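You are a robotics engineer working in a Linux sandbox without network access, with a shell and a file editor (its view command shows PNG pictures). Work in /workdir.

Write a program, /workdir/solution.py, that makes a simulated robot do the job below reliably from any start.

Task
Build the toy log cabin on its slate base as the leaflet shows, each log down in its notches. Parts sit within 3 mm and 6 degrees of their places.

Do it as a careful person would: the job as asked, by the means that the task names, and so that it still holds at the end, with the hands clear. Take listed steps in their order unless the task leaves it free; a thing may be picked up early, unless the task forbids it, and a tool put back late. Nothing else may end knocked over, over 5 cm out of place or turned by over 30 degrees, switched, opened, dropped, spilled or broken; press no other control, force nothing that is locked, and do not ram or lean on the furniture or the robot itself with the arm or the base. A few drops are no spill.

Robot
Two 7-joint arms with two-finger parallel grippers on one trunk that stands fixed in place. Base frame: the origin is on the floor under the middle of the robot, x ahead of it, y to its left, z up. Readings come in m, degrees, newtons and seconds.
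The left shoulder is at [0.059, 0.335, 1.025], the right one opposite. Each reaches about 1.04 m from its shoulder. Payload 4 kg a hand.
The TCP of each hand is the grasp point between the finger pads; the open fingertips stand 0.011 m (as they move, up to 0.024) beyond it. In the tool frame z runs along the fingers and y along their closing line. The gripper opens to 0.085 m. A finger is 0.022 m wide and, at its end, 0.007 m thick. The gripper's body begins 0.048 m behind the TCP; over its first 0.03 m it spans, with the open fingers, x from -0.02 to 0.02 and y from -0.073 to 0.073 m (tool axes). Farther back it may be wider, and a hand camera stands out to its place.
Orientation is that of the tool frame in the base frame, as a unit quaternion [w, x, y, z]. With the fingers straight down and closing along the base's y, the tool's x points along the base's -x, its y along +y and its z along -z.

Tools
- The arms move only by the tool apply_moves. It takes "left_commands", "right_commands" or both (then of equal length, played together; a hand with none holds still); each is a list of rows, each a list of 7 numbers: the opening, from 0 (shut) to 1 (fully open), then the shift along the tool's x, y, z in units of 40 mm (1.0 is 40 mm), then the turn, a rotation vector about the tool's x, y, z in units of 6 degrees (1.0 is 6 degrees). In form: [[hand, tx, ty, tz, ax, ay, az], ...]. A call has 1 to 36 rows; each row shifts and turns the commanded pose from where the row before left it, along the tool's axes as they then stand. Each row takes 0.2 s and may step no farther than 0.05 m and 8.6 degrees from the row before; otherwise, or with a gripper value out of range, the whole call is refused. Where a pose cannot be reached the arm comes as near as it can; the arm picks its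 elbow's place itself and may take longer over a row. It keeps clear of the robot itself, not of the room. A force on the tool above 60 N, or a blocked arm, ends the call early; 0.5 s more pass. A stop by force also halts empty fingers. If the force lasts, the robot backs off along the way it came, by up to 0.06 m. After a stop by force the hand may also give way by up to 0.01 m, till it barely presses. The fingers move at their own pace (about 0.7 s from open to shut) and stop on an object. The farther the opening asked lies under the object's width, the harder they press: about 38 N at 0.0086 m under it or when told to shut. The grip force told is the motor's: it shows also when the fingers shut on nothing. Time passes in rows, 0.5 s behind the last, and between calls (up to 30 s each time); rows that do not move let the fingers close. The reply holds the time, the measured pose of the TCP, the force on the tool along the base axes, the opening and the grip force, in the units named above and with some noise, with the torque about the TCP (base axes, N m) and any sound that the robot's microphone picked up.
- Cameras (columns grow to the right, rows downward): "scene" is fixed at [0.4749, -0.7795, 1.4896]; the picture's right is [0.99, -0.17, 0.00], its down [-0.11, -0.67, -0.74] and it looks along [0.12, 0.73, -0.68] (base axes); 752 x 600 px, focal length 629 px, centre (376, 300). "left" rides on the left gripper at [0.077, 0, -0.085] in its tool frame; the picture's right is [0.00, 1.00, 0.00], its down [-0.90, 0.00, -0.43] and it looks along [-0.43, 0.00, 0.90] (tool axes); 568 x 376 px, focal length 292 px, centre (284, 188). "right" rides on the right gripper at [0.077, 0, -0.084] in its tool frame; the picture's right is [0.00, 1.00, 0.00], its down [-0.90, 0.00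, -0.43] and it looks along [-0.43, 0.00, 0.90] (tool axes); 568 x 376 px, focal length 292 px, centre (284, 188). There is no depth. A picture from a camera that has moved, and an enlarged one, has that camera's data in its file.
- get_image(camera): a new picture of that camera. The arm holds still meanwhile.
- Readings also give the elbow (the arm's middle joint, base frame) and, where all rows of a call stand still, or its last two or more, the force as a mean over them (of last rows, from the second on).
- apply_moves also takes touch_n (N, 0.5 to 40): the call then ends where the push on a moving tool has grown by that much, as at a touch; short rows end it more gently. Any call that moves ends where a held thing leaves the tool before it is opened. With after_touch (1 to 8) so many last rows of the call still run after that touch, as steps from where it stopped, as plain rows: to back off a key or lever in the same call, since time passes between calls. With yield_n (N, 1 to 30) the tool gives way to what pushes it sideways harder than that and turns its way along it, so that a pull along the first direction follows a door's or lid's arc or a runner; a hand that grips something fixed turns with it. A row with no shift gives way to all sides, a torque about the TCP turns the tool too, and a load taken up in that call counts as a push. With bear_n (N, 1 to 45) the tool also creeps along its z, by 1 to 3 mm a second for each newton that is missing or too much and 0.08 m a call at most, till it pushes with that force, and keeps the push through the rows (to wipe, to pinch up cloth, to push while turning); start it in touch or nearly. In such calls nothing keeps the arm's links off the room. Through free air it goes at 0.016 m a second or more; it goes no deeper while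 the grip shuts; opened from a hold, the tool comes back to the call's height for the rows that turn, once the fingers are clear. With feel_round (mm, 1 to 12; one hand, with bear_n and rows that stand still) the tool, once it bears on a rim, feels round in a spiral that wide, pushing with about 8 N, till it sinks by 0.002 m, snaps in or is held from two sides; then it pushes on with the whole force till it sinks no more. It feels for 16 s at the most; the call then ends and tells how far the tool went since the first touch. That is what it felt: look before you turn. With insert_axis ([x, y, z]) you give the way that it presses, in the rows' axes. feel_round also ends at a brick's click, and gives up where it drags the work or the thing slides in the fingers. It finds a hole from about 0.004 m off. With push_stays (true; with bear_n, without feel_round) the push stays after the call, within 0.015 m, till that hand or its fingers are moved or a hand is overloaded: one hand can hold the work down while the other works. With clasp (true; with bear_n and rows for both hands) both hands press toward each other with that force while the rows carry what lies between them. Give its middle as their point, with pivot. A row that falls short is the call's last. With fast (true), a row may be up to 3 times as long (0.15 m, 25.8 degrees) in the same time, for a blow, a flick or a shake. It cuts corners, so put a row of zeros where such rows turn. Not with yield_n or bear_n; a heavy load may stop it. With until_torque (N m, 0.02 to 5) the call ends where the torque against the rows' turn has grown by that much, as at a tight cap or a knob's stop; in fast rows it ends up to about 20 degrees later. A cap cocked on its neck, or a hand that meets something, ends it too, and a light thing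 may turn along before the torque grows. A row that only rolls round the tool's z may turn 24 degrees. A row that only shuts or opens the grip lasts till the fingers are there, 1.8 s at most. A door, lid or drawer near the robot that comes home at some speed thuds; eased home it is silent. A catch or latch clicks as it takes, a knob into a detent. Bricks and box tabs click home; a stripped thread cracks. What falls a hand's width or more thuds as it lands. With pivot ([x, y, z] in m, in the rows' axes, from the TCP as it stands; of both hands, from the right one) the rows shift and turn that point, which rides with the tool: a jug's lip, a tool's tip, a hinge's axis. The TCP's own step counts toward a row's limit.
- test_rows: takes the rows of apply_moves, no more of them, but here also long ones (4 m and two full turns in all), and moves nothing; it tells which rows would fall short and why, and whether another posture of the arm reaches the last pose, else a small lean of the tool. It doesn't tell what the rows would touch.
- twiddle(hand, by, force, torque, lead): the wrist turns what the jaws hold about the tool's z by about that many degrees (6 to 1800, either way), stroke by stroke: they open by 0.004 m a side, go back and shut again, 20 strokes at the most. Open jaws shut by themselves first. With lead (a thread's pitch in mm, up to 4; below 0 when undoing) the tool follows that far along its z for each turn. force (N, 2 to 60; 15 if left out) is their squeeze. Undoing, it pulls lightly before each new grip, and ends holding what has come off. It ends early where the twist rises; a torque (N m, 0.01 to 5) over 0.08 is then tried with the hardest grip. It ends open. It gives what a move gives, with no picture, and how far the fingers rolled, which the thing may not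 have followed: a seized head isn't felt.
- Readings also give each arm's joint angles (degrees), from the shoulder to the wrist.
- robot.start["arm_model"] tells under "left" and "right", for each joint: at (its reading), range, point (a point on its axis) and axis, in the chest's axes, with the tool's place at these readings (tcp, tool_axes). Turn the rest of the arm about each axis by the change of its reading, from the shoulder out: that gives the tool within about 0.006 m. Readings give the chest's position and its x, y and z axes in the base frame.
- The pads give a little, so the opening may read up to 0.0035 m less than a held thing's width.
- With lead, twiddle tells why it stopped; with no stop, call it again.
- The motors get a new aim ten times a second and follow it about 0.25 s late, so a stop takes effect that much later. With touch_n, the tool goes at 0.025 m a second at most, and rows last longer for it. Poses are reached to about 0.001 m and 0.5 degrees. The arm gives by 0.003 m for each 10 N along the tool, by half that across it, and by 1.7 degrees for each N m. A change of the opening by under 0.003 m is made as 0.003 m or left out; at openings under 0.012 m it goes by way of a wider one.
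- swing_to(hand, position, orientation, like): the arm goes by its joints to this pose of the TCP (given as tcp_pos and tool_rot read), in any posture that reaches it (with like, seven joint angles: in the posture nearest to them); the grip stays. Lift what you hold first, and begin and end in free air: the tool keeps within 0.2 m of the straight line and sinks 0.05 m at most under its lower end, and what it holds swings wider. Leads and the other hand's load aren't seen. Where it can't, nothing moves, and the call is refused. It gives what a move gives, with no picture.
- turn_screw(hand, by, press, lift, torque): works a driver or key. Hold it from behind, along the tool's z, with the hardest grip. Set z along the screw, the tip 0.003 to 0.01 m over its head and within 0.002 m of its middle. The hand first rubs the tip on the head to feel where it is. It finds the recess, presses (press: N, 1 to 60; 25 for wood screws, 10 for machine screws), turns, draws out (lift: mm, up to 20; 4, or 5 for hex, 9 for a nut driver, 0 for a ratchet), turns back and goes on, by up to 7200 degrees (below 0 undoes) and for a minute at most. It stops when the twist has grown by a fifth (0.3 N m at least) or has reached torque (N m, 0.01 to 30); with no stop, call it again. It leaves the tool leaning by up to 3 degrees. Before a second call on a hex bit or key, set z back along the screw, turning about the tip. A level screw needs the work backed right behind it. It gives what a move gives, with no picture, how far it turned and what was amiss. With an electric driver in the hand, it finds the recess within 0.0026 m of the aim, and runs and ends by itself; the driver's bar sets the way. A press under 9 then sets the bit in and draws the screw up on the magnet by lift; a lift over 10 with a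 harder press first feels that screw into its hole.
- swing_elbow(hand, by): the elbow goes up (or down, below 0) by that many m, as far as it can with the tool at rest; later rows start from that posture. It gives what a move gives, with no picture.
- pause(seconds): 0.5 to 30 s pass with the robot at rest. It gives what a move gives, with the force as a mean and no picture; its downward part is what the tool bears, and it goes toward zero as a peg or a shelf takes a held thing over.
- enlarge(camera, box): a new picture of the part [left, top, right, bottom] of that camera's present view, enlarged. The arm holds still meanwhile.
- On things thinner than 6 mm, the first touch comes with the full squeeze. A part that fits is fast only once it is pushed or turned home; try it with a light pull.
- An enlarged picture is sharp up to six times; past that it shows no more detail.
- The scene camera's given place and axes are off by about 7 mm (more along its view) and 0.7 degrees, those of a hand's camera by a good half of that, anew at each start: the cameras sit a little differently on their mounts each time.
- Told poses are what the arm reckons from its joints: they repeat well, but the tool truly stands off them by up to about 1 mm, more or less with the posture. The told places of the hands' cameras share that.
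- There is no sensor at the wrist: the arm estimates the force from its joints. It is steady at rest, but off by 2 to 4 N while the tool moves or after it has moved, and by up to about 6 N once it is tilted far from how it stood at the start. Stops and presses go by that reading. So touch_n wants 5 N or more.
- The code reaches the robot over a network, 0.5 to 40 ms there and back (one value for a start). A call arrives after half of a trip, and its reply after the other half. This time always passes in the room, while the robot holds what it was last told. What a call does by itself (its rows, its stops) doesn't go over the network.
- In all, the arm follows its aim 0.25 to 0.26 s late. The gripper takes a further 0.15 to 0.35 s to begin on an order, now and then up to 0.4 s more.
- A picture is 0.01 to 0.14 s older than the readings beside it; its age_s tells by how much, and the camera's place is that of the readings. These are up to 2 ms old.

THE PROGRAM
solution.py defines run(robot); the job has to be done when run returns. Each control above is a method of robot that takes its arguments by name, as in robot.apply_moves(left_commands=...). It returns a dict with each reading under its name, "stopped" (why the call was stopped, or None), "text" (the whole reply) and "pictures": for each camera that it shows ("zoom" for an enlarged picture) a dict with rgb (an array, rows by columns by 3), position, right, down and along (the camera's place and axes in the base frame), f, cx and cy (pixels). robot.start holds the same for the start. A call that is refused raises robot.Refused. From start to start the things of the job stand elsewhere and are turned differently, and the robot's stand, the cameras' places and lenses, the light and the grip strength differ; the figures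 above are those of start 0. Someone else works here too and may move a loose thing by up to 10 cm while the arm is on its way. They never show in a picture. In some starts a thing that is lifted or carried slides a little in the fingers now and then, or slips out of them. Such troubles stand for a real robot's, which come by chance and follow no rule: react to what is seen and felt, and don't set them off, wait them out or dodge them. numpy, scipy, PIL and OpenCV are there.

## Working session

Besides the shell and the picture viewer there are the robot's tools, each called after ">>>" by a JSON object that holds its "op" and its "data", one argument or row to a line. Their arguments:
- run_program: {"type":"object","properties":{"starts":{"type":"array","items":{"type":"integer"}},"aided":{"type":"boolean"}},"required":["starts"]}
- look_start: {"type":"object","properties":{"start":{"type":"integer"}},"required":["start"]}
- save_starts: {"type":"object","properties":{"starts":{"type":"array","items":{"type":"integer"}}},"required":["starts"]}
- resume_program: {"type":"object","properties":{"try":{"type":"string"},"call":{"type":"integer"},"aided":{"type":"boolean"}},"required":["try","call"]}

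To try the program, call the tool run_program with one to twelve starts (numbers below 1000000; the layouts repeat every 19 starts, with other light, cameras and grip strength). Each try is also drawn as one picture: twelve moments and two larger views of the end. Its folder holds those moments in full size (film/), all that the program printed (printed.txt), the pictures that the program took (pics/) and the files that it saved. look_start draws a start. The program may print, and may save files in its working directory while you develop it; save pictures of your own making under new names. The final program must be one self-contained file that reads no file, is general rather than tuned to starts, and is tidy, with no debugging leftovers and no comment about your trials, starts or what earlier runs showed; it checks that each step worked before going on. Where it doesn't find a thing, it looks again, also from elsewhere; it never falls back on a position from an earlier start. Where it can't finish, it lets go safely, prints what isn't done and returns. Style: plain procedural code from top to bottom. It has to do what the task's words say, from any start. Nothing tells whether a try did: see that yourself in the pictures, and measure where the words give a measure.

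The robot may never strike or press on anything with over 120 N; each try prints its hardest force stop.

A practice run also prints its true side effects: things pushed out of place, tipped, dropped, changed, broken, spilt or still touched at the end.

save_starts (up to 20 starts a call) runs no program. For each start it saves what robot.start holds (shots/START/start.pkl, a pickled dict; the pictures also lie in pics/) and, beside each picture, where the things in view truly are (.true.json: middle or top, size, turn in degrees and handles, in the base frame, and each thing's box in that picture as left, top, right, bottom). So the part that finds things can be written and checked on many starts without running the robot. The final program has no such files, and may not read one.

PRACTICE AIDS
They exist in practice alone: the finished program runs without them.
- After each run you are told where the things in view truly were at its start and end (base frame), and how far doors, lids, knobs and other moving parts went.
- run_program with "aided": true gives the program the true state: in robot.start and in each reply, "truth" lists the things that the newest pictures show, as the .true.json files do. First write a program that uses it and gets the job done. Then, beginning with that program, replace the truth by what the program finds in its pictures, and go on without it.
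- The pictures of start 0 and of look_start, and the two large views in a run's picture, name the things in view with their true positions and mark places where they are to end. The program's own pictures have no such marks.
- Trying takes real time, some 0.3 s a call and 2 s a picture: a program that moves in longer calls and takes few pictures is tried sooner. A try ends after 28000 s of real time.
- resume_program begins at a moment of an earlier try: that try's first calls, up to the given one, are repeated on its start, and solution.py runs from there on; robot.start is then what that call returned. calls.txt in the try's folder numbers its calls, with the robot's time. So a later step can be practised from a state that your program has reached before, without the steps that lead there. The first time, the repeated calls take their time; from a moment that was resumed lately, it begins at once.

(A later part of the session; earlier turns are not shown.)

```bash
cd /workdir && cat src/c_motion.py src/d_find.py
```

```text
# ---------------------------------------------------------------- moving the arms
#
# A bearing describes the tool by its place, the lean of its fingers from straight down (toward x and y) and
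# its spin, which is zero with the camera on the far side.

DOWN = pose(roll=180)


def tool_pose(b):
    return nudge(np.r_[b[:3], np.radians([b[4], -b[3], 0])]) @ pose(yaw=b[5]) @ DOWN


def bearing(hand, T):
    """The spin is counted the way round that the wrist can turn."""
    z = T[:3, 2]
    flat = np.hypot(z[0], z[1])
    lean = z[:2] / max(flat, 1e-9) * np.degrees(np.arctan2(flat, -z[2]))
    spin = -heading(inv(tool_pose([0, 0, 0, *lean, 0])) @ T)
    return np.r_[T[:3, 3], lean, hand['side'] * ((hand['side'] * spin + 215) % 360 - 215)]


def reading(job, hand):
    w, x, y, z = job['reply'][hand['name'] + '_tool_rot']
    return nudge(np.r_[job['reply'][hand['name'] + '_tcp_pos'], Rotation.from_quat([x, y, z, w]).as_rotvec()])


def width(job, hand):
    return job['reply'][hand['name'] + '_gripper_width']


def make_hand(job, name):
    start, model = job['reply'], job['reply']['arm_model'][name]
    joints, chest = np.array(model['point']), np.array(start['chest axes'])
    hand = {'name': name, 'side': 1 if name == 'left' else -1, 'opening': FULL_OPENING, 'load': None,
            'shoulder': start['chest position'] + joints[1] @ chest, 'wrist': np.linalg.norm(joints[5] - model['tcp']),
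            'upper arm': np.linalg.norm(joints[3] - joints[1]), 'forearm': np.linalg.norm(joints[5] - joints[3])}
    hand['aim'] = reading(job, hand)
    hand['told'] = inv(hand['aim']) @ camera_pose(start['pictures'][name])
    hand['mount'] = link(hand['told'])
    return hand


def strain(hand, T):
    """How awkward this pose of the tool is for the arm: 0 if it is easy, infinite if it is out of reach."""
    upper, fore = hand['upper arm'], hand['forearm']
    reach = T[:3, 3] - hand['wrist'] * T[:3, 2] - hand['shoulder']
    length = np.linalg.norm(reach)
    spare = upper + fore - length
    if spare < 6 * MM or length < 0.3 or T[2, 2] > -0.45:
        return np.inf
    out = reach / length
    down = out * out[2] - [0, 0, 1]
    cosine = (fore ** 2 + length ** 2 - upper ** 2) / (2 * fore * length)
    forearm = out * cosine + down / np.linalg.norm(down) * np.sqrt(1 - cosine ** 2)
    bend = np.degrees(np.arccos(forearm @ T[:3, 2])) * np.sign((T[:3, 2] - forearm) @ (down - out) + 0.3)
    spin = hand['side'] * bearing(hand, T)[5]
    if bend > 105 or not -165 < spin < 130:
        return np.inf
    excess = [1.7 * (1 - spare / 0.03), 1.2 * (1 - bend / 25), abs(spin + 15) / 50 - 2, -hand['side'] * T[1, 3] / 0.12]
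    return float((np.maximum(excess, 0) ** 2).sum())


def between(hand, A, B, step, turn=8.0):
    """Evenly spaced poses from A (left out) to B."""
    a, b = bearing(hand, A), bearing(hand, B)
    change = b - a
    count = max(np.linalg.norm(change[:3]) / step, (np.linalg.norm(change[3:5]) + abs(change[5])) / turn)
    count = max(1, int(np.ceil(count - 1e-6)))
    return [tool_pose(a + change * (k + 1) / count) for k in range(count)]


def nearest_along(path, T):
    """The pose on this path that is nearest to T."""
    weights, options = np.array([1, 1, 1, 0.1, 0.1, 0.1]), [(np.inf, T)]
    for A, B in zip(path, path[1:]):
        row, there = offset(A, B) * weights, offset(A, T) * weights
        share = np.clip(row @ there / max(row @ row, 1e-12), 0, 1)
        options.append((np.linalg.norm(there - share * row), A @ nudge(share * offset(A, B))))
    return min(options, key=lambda option: option[0])[1]


def follow(job, hand, goals, step=0.04, still=0, **options):
    """Takes the tool through these poses. Returns why it was stopped, or None.

    Rows count from the commanded pose, which is kept as the hand's aim."""
    path = [hand['aim']]
    for goal in goals:
        path += between(hand, path[-1], goal, step)
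    path += path[-1:] * still
    for first in range(0, len(path) - 1, 36):
        stretch = path[first:first + 37]
        changes = np.array([offset(A, B) for A, B in zip(stretch, stretch[1:])])
        rows = np.c_[np.full(len(changes), hand['opening'] / FULL_OPENING), changes[:, :3] / 0.04, np.degrees(changes[:, 3:]) / 6]
        job['reply'] = job['robot'].apply_moves(**{hand['name'] + '_commands': rows.tolist()}, **options)
        hand['aim'] = stretch[-1]
        if job['reply']['stopped']:
            note('stopped', job['reply']['stopped'], quiet='as was asked' in job['reply']['stopped'])
            hand['aim'] = nearest_along(stretch, reading(job, hand))
            break
    return job['reply']['stopped']


def reach_for(job, hand, goals, step=0.04, within=3 * MM):
    """A move through free air that ends at rest, and is made good if it ends off the goal."""
    for _ in range(3):
        if follow(job, hand, goals, step, still=2):
            return False
        now, goal = reading(job, hand), goals[-1]
        miss = now[:3, 3] - goal[:3, 3]
        if close(goal, now, within, 1.2):
            hand['aim'] = shifted(goal, miss / 2)
            return True
        note('short', fmt(offset(goal, now)), job['reply'][hand['name'] + '_joint angles'], quiet=close(goal, now, 3 * MM, 1.2))
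        hand['aim'], goals = shifted(goal, miss * 0.8) if close(goal, now, 9, 1.2) else now, [goal]
    return close(goal, now, 3 * MM, 1.2)


def feel_for(job, hand, goal, force):
    """A slow, straight move that ends at a touch. Tells how much of the way is left."""
    way = goal[:3, 3] - hand['aim'][:3, 3]
    follow(job, hand, [goal], 5 * MM, touch_n=force)
    return (goal[:3, 3] - reading(job, hand)[:3, 3]) @ way / np.linalg.norm(way)


def travel(job, hand, goal, margin=15 * MM):
    """Goes to the goal as low as the things on the table allow, and no farther out than at either end."""
    points = hand_points(round(max(width(job, hand), hand['opening']), 3))
    if hand['load']:
        points = np.vstack([moved(hand['grip']['T'], hand['load']['shape']['edges'][::3, :3]), points])
    path = [hand['aim']] + between(hand, hand['aim'], goal, 13 * MM, 2.6)
    farthest = np.array([(moved(T, points) @ [1, 0, -0.4] + 0.4 * T[2, 3]).max() for T in path])
    limit = np.maximum(np.linspace(farthest[0], farthest[-1], len(path)), job['free out to'])
    path = [shifted(T, [min(0, allowed - x), 0, 0]) for T, allowed, x in zip(path, limit, farthest)]
    heights = []
    for T in path:
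        cloud = moved(T, points)
        lift = max(0, job['floor'] + LOG_HEIGHT * MM + 8 * MM - cloud[:, 2].min())
        while gap(cloud + [0, 0, lift], standing(job), margin) < margin:
            lift += 6 * MM
        heights.append(T[2, 3] + lift)
    heights = np.array([max(heights[max(0, k - 3):k + 4]) for k in range(len(path))])
    heights = np.minimum(np.maximum.accumulate(heights), np.maximum.accumulate(heights[::-1])[::-1])
    path = [shifted(T, [0, 0, z - T[2, 3]]) for T, z in zip(path, heights)]
    rise = between(hand, hand['aim'], path[0], 20 * MM) + [path[0]]
    return reach_for(job, hand, rise + path[3:-1:3] + [path[-1]] + between(hand, path[-1], goal, 20 * MM), 0.045)


def standing(job):
    return job['cabin'] + job['loose']


def set_fingers(job, hand, opening):
    hand['opening'] = min(opening, FULL_OPENING)
    return follow(job, hand, [], still=4)


def take_view(job, hand):
    """A picture from the hand's camera, which also shows the fingers and what they hold."""
    picture = job['robot'].get_image(camera=hand['name'])['pictures'][hand['name']]
    tool = link(camera_pose(picture) @ inv(hand['told']))
    riders = [{'shape': finger_shape(width(job, hand)), 'chain': [tool]}]
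    if hand['load']:
        riders.append({'shape': hand['load']['shape'], 'chain': [tool, hand['grip']]})
    return dict(make_view(picture, [tool, hand['mount']], riders), told=tool['T'].copy())


def as_told(view, T):
    """A pose in the arm's own reckoning, which is slightly off from what the fitted view shows."""
    return view['told'] @ inv(view['chain'][0]['T']) @ T


def viewpoint(hand, target, distance, lean=(25, 0), spin=0.0):
    """The tool's pose from which its camera looks at the target."""
    T = tool_pose([0, 0, 0, *lean, spin])
    return shifted(T, target - (T @ hand['told'] @ pose(z=distance))[:3, 3])


# ---------------------------------------------------------------- finding things on the table

PLAIN, WOOD, RED, GREY, HIDDEN = range(5)
COLOUR_OF = {'log': WOOD, 'gable': WOOD, 'roof': RED, 'stone': GREY, 'slate': GREY}
CELL = 2 * MM
GRID_X, GRID_Y = np.arange(0.44, 1.0, CELL), np.arange(-0.66, 0.66, CELL)
MOUNT_LEEWAY = spread(3, 3, 7, 0.4, 0.4, 0.4)
LEVELS = np.array([2, 12, 22, 40, 90, 130]) * MM


def sort_colours(view, known=()):
    """Sorts the pixels by how their hue differs from the commonest, which is the table's. Known things are left out."""
    r, g, b = np.log(cv2.GaussianBlur(view['rgb'], (0, 0), 1.0) + 8).transpose(2, 0, 1)
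    red, yellow = r - g, g - b
    colours = np.full(red.shape, PLAIN, np.uint8)
    rows = view['size'][1] * 2 // 3
    counts, reds, yellows = np.histogram2d(red[:rows].ravel(), yellow[:rows].ravel(), 100, [[-1, 1], [-1, 1]])
    counts = cv2.GaussianBlur(counts, (0, 0), 1.5) * (reds[:-1, None] < yellows[None, :-1] - 0.12)
    i, j = np.unravel_index(counts.argmax(), counts.shape)
    red, yellow = red - reds[i] - 0.01, yellow - yellows[j] - 0.01
    colours[(yellow < -0.04) & (red - yellow > 0.11)] = GREY
    colours[(red > 0.17) & (yellow > 0.0)] = WOOD
    colours[(red > 0.5) & (yellow < 0.11 * red)] = RED
    to_camera = inv(whole(view['chain']))
    for body in [*known, *view['riders']]:
        for piece in body['shape']['solids']:
            cover = np.zeros(colours.shape, np.uint8)
            corners = pixels(view, moved(to_camera @ where_is(body), piece['points']))
            cv2.fillConvexPoly(cover, cv2.convexHull(np.clip(corners, -3000, 3000).round().astype(np.int32)), 1)
            if piece['paint'] in COLOUR_OF:
                cover &= colours == COLOUR_OF[piece['paint']]
            else:
                cover = cv2.dilate(cover, np.ones((15, 15), np.uint8))
            colours[cover > 0] = HIDDEN
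    view['colours'] = colours


def colours_at(views, z, stride=1):
    """The colour that each view shows at each cell of a level grid at this height."""
    x, y = np.meshgrid(GRID_X[::stride], GRID_Y[::stride])
    points = np.dstack([x, y, np.full(x.shape, z)])
    seen = []
    for view in views:
        at = pixels(view, moved(inv(whole(view['chain'])), points)).astype(np.float32)
        seen.append(cv2.remap(view['colours'], at, None, cv2.INTER_NEAREST, borderValue=HIDDEN))
    return np.array(seen)


def table_height(views):
    """The views agree best on where wood is at the height of the logs' middles."""
    heights, agreement = np.arange(0.6, 0.9, 4 * MM), []
    for z in heights:
        seen = colours_at(views, z, 3)
        wood, looks = (seen == WOOD).sum(0), (seen != HIDDEN).sum(0)
        agreement.append((wood * (wood - 1)).sum() / max(1, (wood * (looks - 1)).sum()))
    return heights[np.argmax(agreement)] - LOG_HEIGHT / 2 * MM


def evidence(views, floor):
    """For each level and colour, a map from 1 (all views show it there) to -1 (it is not there)."""
    maps = {}
    for level in LEVELS:
        seen = colours_at(views, floor + level)
        looks = (seen != HIDDEN).sum(0)
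        for colour in (WOOD, RED, GREY):
            maps[level, colour] = np.maximum((3 * (seen == colour).sum(0) - 2 * looks) / np.maximum(looks, 1), -1).astype(np.float32)
    return maps


def resting(kind, T=np.eye(4)):
    """The pose in which a part turned like this rests on a level floor, its middle over the origin."""
    points = moved(T, SHAPES[kind]['points'])
    low, high = points.min(0), points.max(0)
    return shifted(T, -np.r_[(low + high)[:2] / 2, low[2]])


def likely_poses(maps, floor, kind, count):
    """Slides the part's level sections over the maps at every heading and returns the best poses."""
    rest = resting(kind)
    radius = np.linalg.norm(moved(rest, SHAPES[kind]['points'])[:, :2], axis=1).max()
    half = int(radius / CELL) + 6
    x, y = np.meshgrid(*[np.arange(-half, half + 1) * CELL] * 2)
    stencils, total = {}, 0
    for level, colour in maps:
        solids = [piece for piece in SHAPES[kind]['solids'] if COLOUR_OF.get(piece['paint']) == colour]
        points = moved(inv(rest), np.c_[x.ravel(), y.ravel(), np.full(x.size, level)])
        inside = (distances(points, solids) < 0.1 * MM).reshape(x.shape).astype(np.float32) if solids else 0 * x
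        if inside.any():
            ring = cv2.dilate(inside, np.ones((9, 9))) - cv2.dilate(inside, np.ones((3, 3)))
            stencils[level, colour] = inside - 0.5 * ring * inside.sum() / ring.sum()
            total += 1.5 * inside.sum()
    turn = 360 if kind in ('base', 'chimney') else 180
    yaws = np.linspace(0, turn, int(np.radians(turn) * radius / (8 * MM)) + 1, endpoint=False)
    best, best_yaw = np.full((len(GRID_Y), len(GRID_X)), -9.0), np.zeros((len(GRID_Y), len(GRID_X)))
    for yaw in yaws:
        warp = cv2.getRotationMatrix2D((half, half), -yaw, 1)
        score = sum(cv2.filter2D(maps[key], -1, cv2.warpAffine(stencil, warp, x.shape)) for key, stencil in stencils.items())
        best_yaw[score > best], best = yaw, np.maximum(best, score)
    rows, columns = np.nonzero((best == cv2.dilate(best, np.ones((11, 11)))) & (best > 0.3 * total))
    order = np.argsort(-best[rows, columns])[:count]
    return [pose(GRID_X[j], GRID_Y[i], floor, best_yaw[i, j]) @ rest for i, j in zip(rows[order], columns[order])]


def showing(views, body, most=3):
    """The views that show the body nearest to their middles."""
    def off_centre(view):
        seen = moved(inv(whole(view['chain'])) @ where_is(body), body['shape']['points'].mean(0))
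        return np.abs((pixels(view, seen) - view['centre'] * [1, 0.7]) / view['centre'] / [1, 0.7]).max()

    return [view for view in sorted(views, key=off_centre)[:most] if off_centre(view) < 1.2]


def slide_to_fit(views, others, body, reaches, leeway=spread(8, 8, 1.5, 0, 0, 8)):
    """Fits a body that lies about as it is thought to. Returns how well the pictures confirm it."""
    fit(views, others + [body], [body], [(body['chain'][0], where_is(body), leeway)], reaches)
    return support(views, others + [body], body)[0]


def overlaps(body, others):
    points = body['shape']['edges'][:, :3]
    core = points + (points.mean(0) - points) * 0.3
    return gap(moved(where_is(body), core), others, 1 * MM) <= 0


def detect(views, maps, floor, known, kind, count, least):
    """Up to so many more things of this kind that lie flat, and whose edges the pictures confirm at least by that share."""
    found, tries = [], 0
    for T in likely_poses(maps, floor, kind, 60):
        body = make_body(kind, T)
        nearest = showing(views, body)
        if not nearest or overlaps(body, known + found):
            continue
        turns = (0, 180) if kind == 'base' else (0, 90, 180, 270) if kind == 'chimney' else (0,)
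        guesses = [make_body(kind, T @ inv(resting(kind)) @ pose(yaw=turn) @ resting(kind)) for turn in turns]
        shares = [slide_to_fit(nearest, known + found, guess, (7, 4, 2)) for guess in guesses]
        body, tries = guesses[np.argmax(shares)], tries + 1
        note('detect', kind, np.round(shares, 2), quiet=True)
        if max(shares) > least and not overlaps(body, known + found):
            found.append(body)
        if len(found) == count or tries > count + 5:
            break
    return found


def stray_poses(views, floor, kind, count):
    """The poses, of any height and turn, in which a part best covers the colour that no known thing accounts for."""
    solids, corners, random = SHAPES[kind]['solids'], SHAPES[kind]['points'], np.random.default_rng(0)
    layers = [colours_at(views, floor + z * CELL, 2) for z in range(-4, 100, 2)]
    votes = np.array([2.0 * (seen == COLOUR_OF[solids[0]['paint']]).sum(0) - (seen != HIDDEN).sum(0) for seen in layers]).T
    votes[:, :, :2] = -len(views)
    origin, seeds = np.array([GRID_X[0], GRID_Y[0], floor - 4 * CELL]), np.argwhere(votes > 1)
    if not len(seeds):
        return []
    votes = gaussian_filter(np.maximum(votes, -3), 0.8)
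    points = random.uniform(corners.min(0), corners.max(0), (900, 3))
    points = points[distances(points, solids) < 0][:200]
    middle = points.mean(0)

    def scores(places, turns):
        cells = (places[:, None] + (points - middle) @ turns.as_matrix().transpose(0, 2, 1) - origin) / (2 * CELL)
        return votes[tuple(np.clip(cells.round().astype(int), 0, np.array(votes.shape) - 1).T)].mean(0)

    places = origin + 2 * CELL * seeds[random.integers(len(seeds), size=30000)]
    turns = Rotation.from_quat(random.normal(size=(len(places), 4)))
    best = np.argsort(-scores(places, turns))[:400]
    places, turns = places[best], turns[best].as_quat()
    score = scores(places, Rotation.from_quat(turns))
    for size in np.geomspace(1, 0.06, 150):
        trial = Rotation.from_rotvec(random.normal(0, 0.2 * size, places.shape)) * Rotation.from_quat(turns)
        spots = places + random.normal(0, 12 * MM * size, places.shape)
        gain = scores(spots, trial) - score
        places[gain > 0], turns[gain > 0], score = spots[gain > 0], trial.as_quat()[gain > 0], score + np.maximum(gain, 0)
    found = []
    for k in np.argsort(-score)[:(score > 0.5 * score.max()).sum()]:
        T = nudge(np.r_[places[k], Rotation.from_quat(turns[k]).as_rotvec()]) @ pose(*-middle)
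        if 'log' in kind:
            T = pose(*T[:3, 3], heading(T), -np.degrees(np.arcsin(T[2, 0])))
        if not any(close(T @ turn, other, 12 * MM, 15) for other in found for turn in likenesses(kind)):
            found.append(T)
    return found[:count]


def tumble_to_fit(views, others, body):
    """Fits a body that may lie any way, a log from several turns about its axis. Returns how well the pictures confirm it."""
    start, results = where_is(body), []
    for roll in range(0, 180, 30) if 'log' in body['kind'] else (0,):
        body['chain'] = [link(start @ pose(roll=roll))]
        fit(views, others + [body], [body], [(body['chain'][0], where_is(body), spread(8, 6, 6, 12, 6, 6))], (12, 7, 4, 2))
        results.append((support(views, others + [body], body)[0], body['chain']))
    share, body['chain'] = max(results, key=lambda result: result[0])
    return share


def calibrate_on_fingers(hand, views):
    """Finds how the camera sits on the hand from where the fingers show, starting from several guesses."""
    fingers, free, results = [view['riders'][0] for view in views], [(hand['mount'], hand['told'], MOUNT_LEEWAY)], []
    for shift in itertools.product((-3, 3), (-3, 3), (-9, 0, 9)):
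        hand['mount']['T'] = hand['told'] @ pose(*np.array(shift) * MM)
        fit(views, [], fingers, free, (14, 7, 3))
        results.append((sum(support([view], [], view['riders'][0])[0] for view in views), hand['mount']['T']))
    hand['mount']['T'] = max(results, key=lambda result: result[0])[1]
```

```bash
cd /workdir && cat src/e_survey.py src/f_plan.py
```

```text
# ---------------------------------------------------------------- keeping track of the parts

KIT = {'long log': 4, 'short log': 4, 'stub log': 4, 'roof': 2, 'gable': 2, 'chimney': 1}
ALLOWED_SHIFT, ALLOWED_TURN = 3 * MM, 6.0


def missing(job):
    have = [body['kind'] for body in standing(job) + [hand['load'] for hand in job['hands'] if hand['load']]]
    return {kind: count - have.count(kind) for kind, count in KIT.items() if count > have.count(kind)}


def astray(job, part):
    """Whether a loose part lies otherwise than flat on the table."""
    T, kind = where_is(part), part['kind']
    level = max((T @ turn)[2, 2] for turn in likenesses(kind)) > np.cos(np.radians(5))
    return not level or T[2, 3] > job['floor'] + resting(kind)[2, 3] + 3 * MM


def loose_leeway(job, part, size):
    return spread(size, size, size, 4, 2, size) if astray(job, part) else spread(size, size, 0.7, 0, 0, size)


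def build_in(job, slot, part):
    """Counts the part as built in. From now on its pose is kept in the base's frame."""
    base = job['cabin'][0]
    seat = inv(where_is(base)) @ where_is(part)
    places = [slot['T'] @ turn for turn in likenesses(part['kind'])]
    part['place'] = min(places, key=lambda place: np.linalg.norm(offset(place, seat)[3:]))
    part['chain'], slot['part'] = [base['chain'][0], link(seat)], part
    job['cabin'], job['loose'] = job['cabin'] + [part], without(job['loose'], part)


def take_out(job, slot):
    """Counts the slot's part as a loose one again, and so too all that lie on it."""
    part, slot['part'] = slot['part'], None
    part['chain'] = [link(where_is(part))]
    job['cabin'], job['loose'] = without(job['cabin'], part), job['loose'] + [part]
    for other in job['slots'][slot['step']:]:
        if other['part'] and in_the_way(job, slot, [other['part']]):
            take_out(job, other)


def in_the_way(job, slot, bodies):
    """Whether any of the bodies lies in this place or just over it."""
    points = moved(where_is(job['cabin'][0]) @ slot['T'], SHAPES[slot['kind']]['edges'][:, :3])
    return gap(np.vstack([points + [0, 0, z * MM] for z in (2, 8, 16, 28)]), bodies, 1 * MM) <= 0


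def misfit(part):
    """How far a built-in part is from its place, as a share of what is allowed."""
    error = offset(part['place'], part['chain'][1]['T'])
    return max(np.linalg.norm(error[:3]) / ALLOWED_SHIFT, np.degrees(np.linalg.norm(error[3:])) / ALLOWED_TURN)


def in_play(job, leeway=spread(1, 1, 0.4, 0.4, 0.4, 0.8)):
    """The built-in parts as free links, for they can slide and turn a little in their notches."""
    seats = [(part['chain'][1], part['place']) for part in job['cabin'][1:]]
    return [(seat, place @ nudge(offset(place, seat['T']) * [1, 1, 0, 0, 0, 1]), leeway) for seat, place in seats]


def register(job, view, earlier=None):
    """Finds where the hand truly is, and how the built-in parts lie. Near an earlier view the arm is off in the same way."""
    tool = view['chain'][0]
    if earlier:
        tool['T'] = view['told'] @ inv(earlier['told']) @ earlier['chain'][0]['T']
    anchor = (tool, tool['T'], spread(1.5, 1.5, 1.5, 0.15, 0.15, 0.15) * (0.4 if earlier else 1))
    fit([view], standing(job), standing(job), [anchor], (9, 5))
    fit([view], standing(job), standing(job), [anchor] + in_play(job), (6, 3, 2))


# ---------------------------------------------------------------- surveying the table

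VIEW_LEEWAY = spread(0.7, 0.7, 0.7, 0.06, 0.06, 0.06)


def park(job, hand):
    """Takes the hand back off the table, to its own side."""
    travel(job, hand, tool_pose([0.42, hand['side'] * 0.42, 1.03, 15, 0, 0]))


def take_turn(job, hand):
    """Only one hand is over the table at a time."""
    if job['working'] is not hand:
        park(job, job['working'])
    job['working'] = hand


def hands_in_turn(job):
    return sorted(job['hands'], key=lambda hand: hand is not job['working'])


def look_from(job, hand, goals):
    take_turn(job, hand)
    views = []
    for goal in goals:
        travel(job, hand, goal)
        hand['opening'] = FULL_OPENING
        views.append(take_view(job, hand))
    return views


def overview(job, hand, shift=0.0):
    """Pictures straight down on the hand's half of the table."""
    spots = [[x + shift, hand['side'] * (y + shift), 1.1] for x, y in ((0.58, 0.12), (0.77, 0.12), (0.77, 0.38), (0.58, 0.38))]
    return look_from(job, hand, [viewpoint(hand, spot, 0.0) for spot in spots])


def views_of_cabin(job):
    """Slanting pictures of the cabin from both ends."""
    height = max(where_is(body)[2, 3] for body in job['cabin'])
    middle, views = (where_is(job['cabin'][0])[:3, 3] + [0, 0, height]) * [1, 1, 0.5], []
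    for hand in hands_in_turn(job):
        side = hand['side']
        views += look_from(job, hand, [viewpoint(hand, middle, 0.27, (25, -side * 15), side * 60),
                                       viewpoint(hand, middle, 0.27, (20, -side * 20), -side * 90)])
    return views


def views_of_spot(job, spot):
    """Closer pictures of one spot, from the robot's side of it."""
    hand = job['hands'][int(spot[1] < 0)]
    outward = max(0, spot[0] - 0.72) * 220
    return look_from(job, hand, [viewpoint(hand, spot, 0.24, (35 + outward, lean)) for lean in (-22, 0, 22)])


def adjust(job, views, reaches, mounts=()):
    """Fits all known things and the views to each other, and the cameras' mounts if they are given."""
    base = job['cabin'][0]
    free = [(view['chain'][0], view['told'], VIEW_LEEWAY) for view in views] + list(mounts) + in_play(job)
    free.append((base['chain'][0], where_is(base), spread(4, 4, 4, 0, 0, 1.5)))
    free += [(part['chain'][0], where_is(part), loose_leeway(job, part, 2)) for part in job['loose']]
    fingers = [view['riders'][0] for view in views] if mounts else []
    fit(views, standing(job), standing(job) + fingers, free, reaches)
    job['floor'] = where_is(base)[2, 3] - SLATE * MM


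def doubtful(job, views, body, least):
    """Whether the pictures show enough of the body's place, and the body not in it."""
    share, count = support(showing(views, body, 4), standing(job), body)
    return count > 40 and share < least


def find_base(job, views):
    """Finds the base, which takes along what is built on it."""
    for view in views:
        sort_colours(view)
    floor = job['floor'] or table_height(views)
    found = detect(views, evidence(views, floor), floor, [], 'base', 1, 0.35 if job['cabin'] else 0.55)
    for base in found:
        job['cabin'] = job['cabin'] or [base]
        job['cabin'][0]['chain'][0]['T'] = where_is(base)
    return bool(found)


def find_parts(job, views, mounts=()):
    """Keeps the loose parts that are still where they were, and finds the others that lie flat on the table."""
    adjust(job, views, (8, 4), mounts)
    job['loose'] = [part for part in job['loose'] if not doubtful(job, views, part, 0.75)]
    for _ in range(2):
        for view in views:
            sort_colours(view, standing(job))
        maps = evidence(views, job['floor'])
        for kind, count in missing(job).items():
            job['loose'] += detect(views, maps, job['floor'], standing(job), kind, count, 0.8)
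        adjust(job, views, (3,), mounts)
        if not missing(job):
            break
    note('survey', missing(job), round(job['floor'], 4))


def find_stray(job, views, kind):
    """Looks for one more part of this kind, which may be half hidden, rolled, tilted or on top of other things."""
    guesses = []
    for _ in range(3):
        for view in views:
            sort_colours(view, standing(job))
        best = [make_body(kind, T) for T in stray_poses(views, job['floor'], kind, 6)]
        seats = [where_is(job['cabin'][0]) @ slot['T'] for slot in job['slots'] if slot['kind'] == kind and not slot['part']]
        guesses = best + [make_body(kind, T) for T in seats[:1]]
        shares = [tumble_to_fit(showing(views[::-1], body, 4), standing(job), body) for body in guesses]
        shares = [share - overlaps(body, standing(job)) for share, body in zip(shares, guesses)]
        if not guesses:
            return
        body = guesses[np.argmax(shares)]
        closer = views_of_spot(job, moved(where_is(body), body['shape']['points']).mean(0))
        for view in closer:
            register(job, view)
        views += closer
        share = tumble_to_fit(closer, standing(job), body)
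        note('STRAY', kind, np.round(shares, 2), '%.2f' % share, fmt(offset(np.eye(4), where_is(body))), views=views, job=job, extra_body=body)
        if share > 0.7 and not overlaps(body, standing(job)):
            job['loose'].append(body)
            return


def find_strays(job, views):
    for kind, count in missing(job).items():
        for _ in range(count):
            find_stray(job, views, kind)


def first_survey(job):
    """Finds the base and the parts, and with them how the cameras sit on the hands."""
    views = []
    for shift in (0.0, 0.04, -0.04):
        for hand in job['hands']:
            views += overview(job, hand, shift)
            calibrate_on_fingers(hand, views[-3:-1])
        if find_base(job, views):
            break
    else:
        return False
    views += views_of_cabin(job)
    find_parts(job, views, [(hand['mount'], hand['told'], MOUNT_LEEWAY) for hand in job['hands']])
    job['free out to'] = max(moved(where_is(job['cabin'][0]), SHAPES['base']['points'])[:, 0])
    note('mounts', *[fmt(offset(hand['told'], hand['mount']['T'])) for hand in job['hands']])
    find_strays(job, views)
    return True


def check_cabin(job, views):
    """Takes the parts that are not in their places off the count of those built in."""
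    adjust(job, views, (7, 4, 2))
    for slot in job['slots'][::-1]:
        part = slot['part']
        note('check', slot['name'], part and fmt(offset(part['place'], part['chain'][1]['T'])), part and '%.2f %d' % support(showing(views, part, 4), standing(job), part), quiet=True)
        if part and (doubtful(job, views, part, 0.5) or misfit(part) > 0.93):
            note('AMISS', slot['name'], fmt(offset(part['place'], part['chain'][1]['T'])), views=views, job=job)
            take_out(job, slot)


def survey(job, shift):
    """Looks the cabin and the whole table over again."""
    views = [view for hand in hands_in_turn(job) for view in overview(job, hand, shift)]
    if doubtful(job, views, job['cabin'][0], 0.5):
        note('MOVED base')
        find_base(job, views)
    views += views_of_cabin(job)
    check_cabin(job, views)
    find_parts(job, views)
    find_strays(job, views)


# ---------------------------------------------------------------- the leaflet's steps, and how to hold each part

def make_slot(kind, name, x, y, z, yaw=0.0):
    return {'kind': kind, 'name': f'{name} {kind}', 'T': pose(x * MM, y * MM, z * MM, yaw), 'part': None}


def leaflet():
    """The places of all parts in the base's frame, in the leaflet's order."""
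    slots, walls = [], (('left', -WALL_X), ('right', WALL_X))
    for course, z in (('lower', LOG_HEIGHT / 2), ('upper', LOG_HEIGHT * 1.5)):
        slots.append(make_slot('long log', f'{course} back', 0, WALL_Y, z))
        slots += [make_slot('stub log', f'{course} {side}', x, -WALL_Y, z) for side, x in walls]
        slots += [make_slot('short log', f'{course} {side}', x, 0, z + LOG_HEIGHT / 2, 90) for side, x in walls]
    eaves = LOG_HEIGHT * 2.5
    slots += [make_slot('long log', name, 0, y, eaves) for name, y in (('top back', WALL_Y), ('top front', -WALL_Y))]
    slots += [make_slot('gable', side, x, 0, eaves, 90) for side, x in walls]
    slots.append(make_slot('chimney', 'stone', 102.6, 0, 0))
    for side, yaw in (('back', 90), ('front', -90)):
        slots.append(make_slot('roof', side, 0, 0, eaves + RIDGE, yaw))
        slots[-1]['T'] = slots[-1]['T'] @ pose(pitch=SLOPE) @ pose(x=40.5 * MM)
    return [dict(slot, step=step) for step, slot in enumerate(slots)]


CROSSINGS = {'long log': [(-WALL_X, 0), (WALL_X, 0)], 'short log': [(-WALL_Y, 0), (WALL_Y, 0)], 'stub log': [(0, 0)],
             'gable': [(-WALL_Y, 0), (WALL_Y, 0)], 'roof': [(30, -WALL_X), (30, WALL_X)], 'chimney': [(0, 0)]}


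def bed(job, slot):
    """Where to set a part down, in the base's frame: the parts under it have some play, and it follows them part of the way."""
    points = moved(slot['T'], np.array([(x, y, 0) for x, y in CROSSINGS[slot['kind']]]) * MM)
    shifts = np.zeros(points.shape)
    for part, (k, point) in itertools.product(job['cabin'][1:], enumerate(points)):
        local = moved(inv(part['place']), point)
        if (np.abs(local) < part['shape']['points'].max(0))[:2].all():
            shifts[k, :2] = (moved(part['chain'][1]['T'], local) - point)[:2]
    span, middle = points[-1] - points[0], points.mean(0)
    yaw = np.degrees(np.cross(span, shifts[-1] - shifts[0])[2] / max(span @ span, 1e-9))
    share = [0, 1, 0] if slot['kind'] == 'roof' else 0.5
    return pose(*(middle + shifts.mean(0) * share), yaw * np.max(share)) @ pose(*-middle) @ slot['T']


@functools.cache
def grips(kind):
    """Ways to hold a part, the best first: the tool's pose in the part's frame, the width between the pads and a cost.

    The tool may lean along the pads' faces, and on a round log also across them."""
    def grip(point, yaw, size, lean, deep, roll=0, cost=0.0):
        T = pose(*np.array(point) * MM, yaw) @ pose(roll=roll) @ pose(pitch=-lean) @ DOWN
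        return {'T': T @ pose(z=deep * MM - fingertip(size * MM)), 'width': size * MM,
                'cost': cost + ((lean - 15) / 20) ** 2 + (roll / 18) ** 2}

    leans, steep, ways = range(-20, 41, 10), range(-90, 91, 10), []
    if 'log' in kind:
        spots = {'stub log': (-23, 23), 'short log': (0, -20, 20), 'long log': (0, -20, 20, -40, 40)}[kind]
        rolls = (0, -8, 8, -14, 14, -20, 20, -26, 26, -34, 34, -42, 42, -50, 50, -58, 58)
        for x, yaw, lean, deep, roll in itertools.product(spots, (0, 180), leans, (7, 5, 3), rolls):
            ways.append(grip((x, 0, 0), yaw, 27, lean, deep, roll, (7 - deep) / 4 + abs(x) / 4))
        for yaw, lean, roll in itertools.product((0, 180), leans, (-90, 90)):
            ways.append(grip((spots[0], 0, 0), yaw, LOG_HEIGHT, lean, 6, roll))
    if kind == 'stub log':
        ways += [grip((0, 0, 0), yaw, 64, lean, deep, cost=(6 - deep) / 4) for yaw in (90, 270) for lean in steep for deep in (6, 3)]
    if kind == 'gable':
        ways += [grip((0, 0, 30), yaw, 26.4, lean, 4) for yaw in (0, 180) for lean in range(-40, 61, 10)]
    if kind == 'chimney':
        ways += [grip((9.5, 0, 122), yaw, 25.5 if yaw % 180 else 30, lean, 6) for yaw in (0, 90, 180, 270) for lean in steep]
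    if kind == 'roof':
        for yaw, lean, x in itertools.product((0, 180), range(-10, 61, 5), (-14, 0, 14)):
            corners = moved(pose(pitch=-lean) @ DOWN, finger_shape(0.012)['solids'][0]['points'] - [0, 0, fingertip(0.012)])
            ways.append(grip((x, 0, 6.5 - corners[:, 2].min() / MM), yaw, 12, lean, 0, cost=abs(x) / 14))
    return sorted(ways, key=lambda way: way['cost'])


def lead_in(kind):
    """A part's poses on the way to its place: where it waits to be measured, two in free air and the rest by touch.

    The chimney fits its kerb closely, so it goes in corner first, is drawn against the kerb and is then set upright.
    A roof panel goes in with its eaves first, is drawn down to the gables' lips and is then laid flat."""
    def at(x, y, z):
        return pose(x * MM, y * MM, z * MM)

    if kind == 'chimney':
        tilt = at(22.3, -25, 0) @ pose(pitch=3, roll=6) @ at(-22.3, 25, 0)
        return [at(18, 0, 24), at(-1.3, 2.5, 16) @ tilt, at(-1.3, 2.5, 10) @ tilt, at(-1.3, 2.5, 2.8) @ tilt,
                at(-0.4, -2.4, 2.8) @ tilt, at(-0.4, -2.4, 2.8), at(-0.4, -1.5, -2)]
    if kind == 'roof':
        tilt = at(39.5, 0, 0) @ pose(pitch=3.5) @ at(-39.5, 0, 0)
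        return [at(0, 0, 28), at(-2.2, 0, 15) @ tilt, at(-2.2, 0, 9) @ tilt, at(-2.2, 0, 1.8) @ tilt,
                at(-0.4, 0, 1.8) @ tilt, at(-0.4, 0, 1.8), at(-0.2, 0, -0.6)]
    return [at(0, 0, 28), at(0, 0, 15), at(0, 0, 10), at(0, 0, -2)]


BACK_OFF = pose(z=-55 * MM)


def room(job, T, size, play, others):
    """How much room the hand has on its way to this pose and while it shuts."""
    wide, shut = hand_points(size + 2 * play), hand_points(size)
    cloud = np.vstack([moved(T, shut)] + [moved(T @ pose(z=-back * MM), wide) for back in (0, 12, 30, 55)])
    above = 2 * (cloud[:, 2].min() - job['floor'])
    return min(gap(cloud, others, 6 * MM), above) if above > 0 else above


def effort(hand, pick, place):
    """How awkward it is for this arm to take a part at one pose of the tool and put it down at another."""
    total = strain(hand, pick)
    if total < np.inf:
        total += strain(hand, place) + 3 * np.linalg.norm(place[:3, 3] - pick[:3, 3])
    if total < np.inf:
        total += 0.3 * (strain(hand, shifted(pick, [0, 0, 0.05])) + strain(hand, shifted(place, [0, 0, 0.04])))
        total += abs(bearing(hand, place)[5] - bearing(hand, pick)[5]) / 120
    return total


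def choose(job, parts, slot=None):
    """The best part, hand and grip for this place, or for just picking one up if there is no place. None if none will do."""
    best = {'cost': np.inf}
    for kind in {part['kind'] for part in parts}:
        flips = [turn for turn in likenesses(kind) if turn[0, 0] > 0]
        turns = [turn for turn in likenesses(kind) if turn[2, 2] > 0] if slot else [None]
        for way, part, hand, flip, turn in itertools.product(grips(kind), parts, job['hands'], flips, turns):
            if way['cost'] >= best['cost']:
                break
            pick = where_is(part) @ flip @ way['T']
            place = where_is(job['cabin'][0]) @ slot['T'] @ turn @ way['T'] if slot else pick
            cost = way['cost'] + effort(hand, pick, place)
            if cost >= best['cost']:
                continue
            others = without(standing(job), part)
            there = room(job, place, way['width'], 3 * MM, others)
            for play in (6 * MM, 4 * MM, 2.5 * MM) if there > 1 * MM else ():
                here = room(job, pick, way['width'], play, others)
                total = cost + sum(max(0, 1 - space / (5 * MM)) ** 2 * 4 for space in (here, there, play))
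                if here > 1 * MM and total < best['cost']:
                    best = {'cost': total, 'part': part, 'hand': hand, 'grip': way['T'], 'width': way['width'], 'play': play,
                            'flip': flip, 'turn': turn, 'slot': slot}
                    best['note'] = (np.round([here * 1e3, there * 1e3, play * 1e3], 1), bearing(hand, pick).round(2), bearing(hand, place).round(2))  # note
    return best if 'part' in best else None


def next_move(job, slot):
    """Parts that lie astray come first, from the top down. What can't go straight into this place is to be laid aside."""
    strays = [part for part in job['loose'] if astray(job, part)]
    for part in sorted(strays, key=lambda part: -where_is(part)[2, 3]):
        due = part['kind'] == slot['kind'] and not in_the_way(job, slot, without(job['loose'], part))
        plan = (due and choose(job, [part], slot)) or choose(job, [part])
        if plan:
            return plan
    if in_the_way(job, slot, job['loose']):
        return None
    parts = [part for part in job['loose'] if part['kind'] == slot['kind']]
    return choose(job, parts, slot) or choose(job, parts)
```

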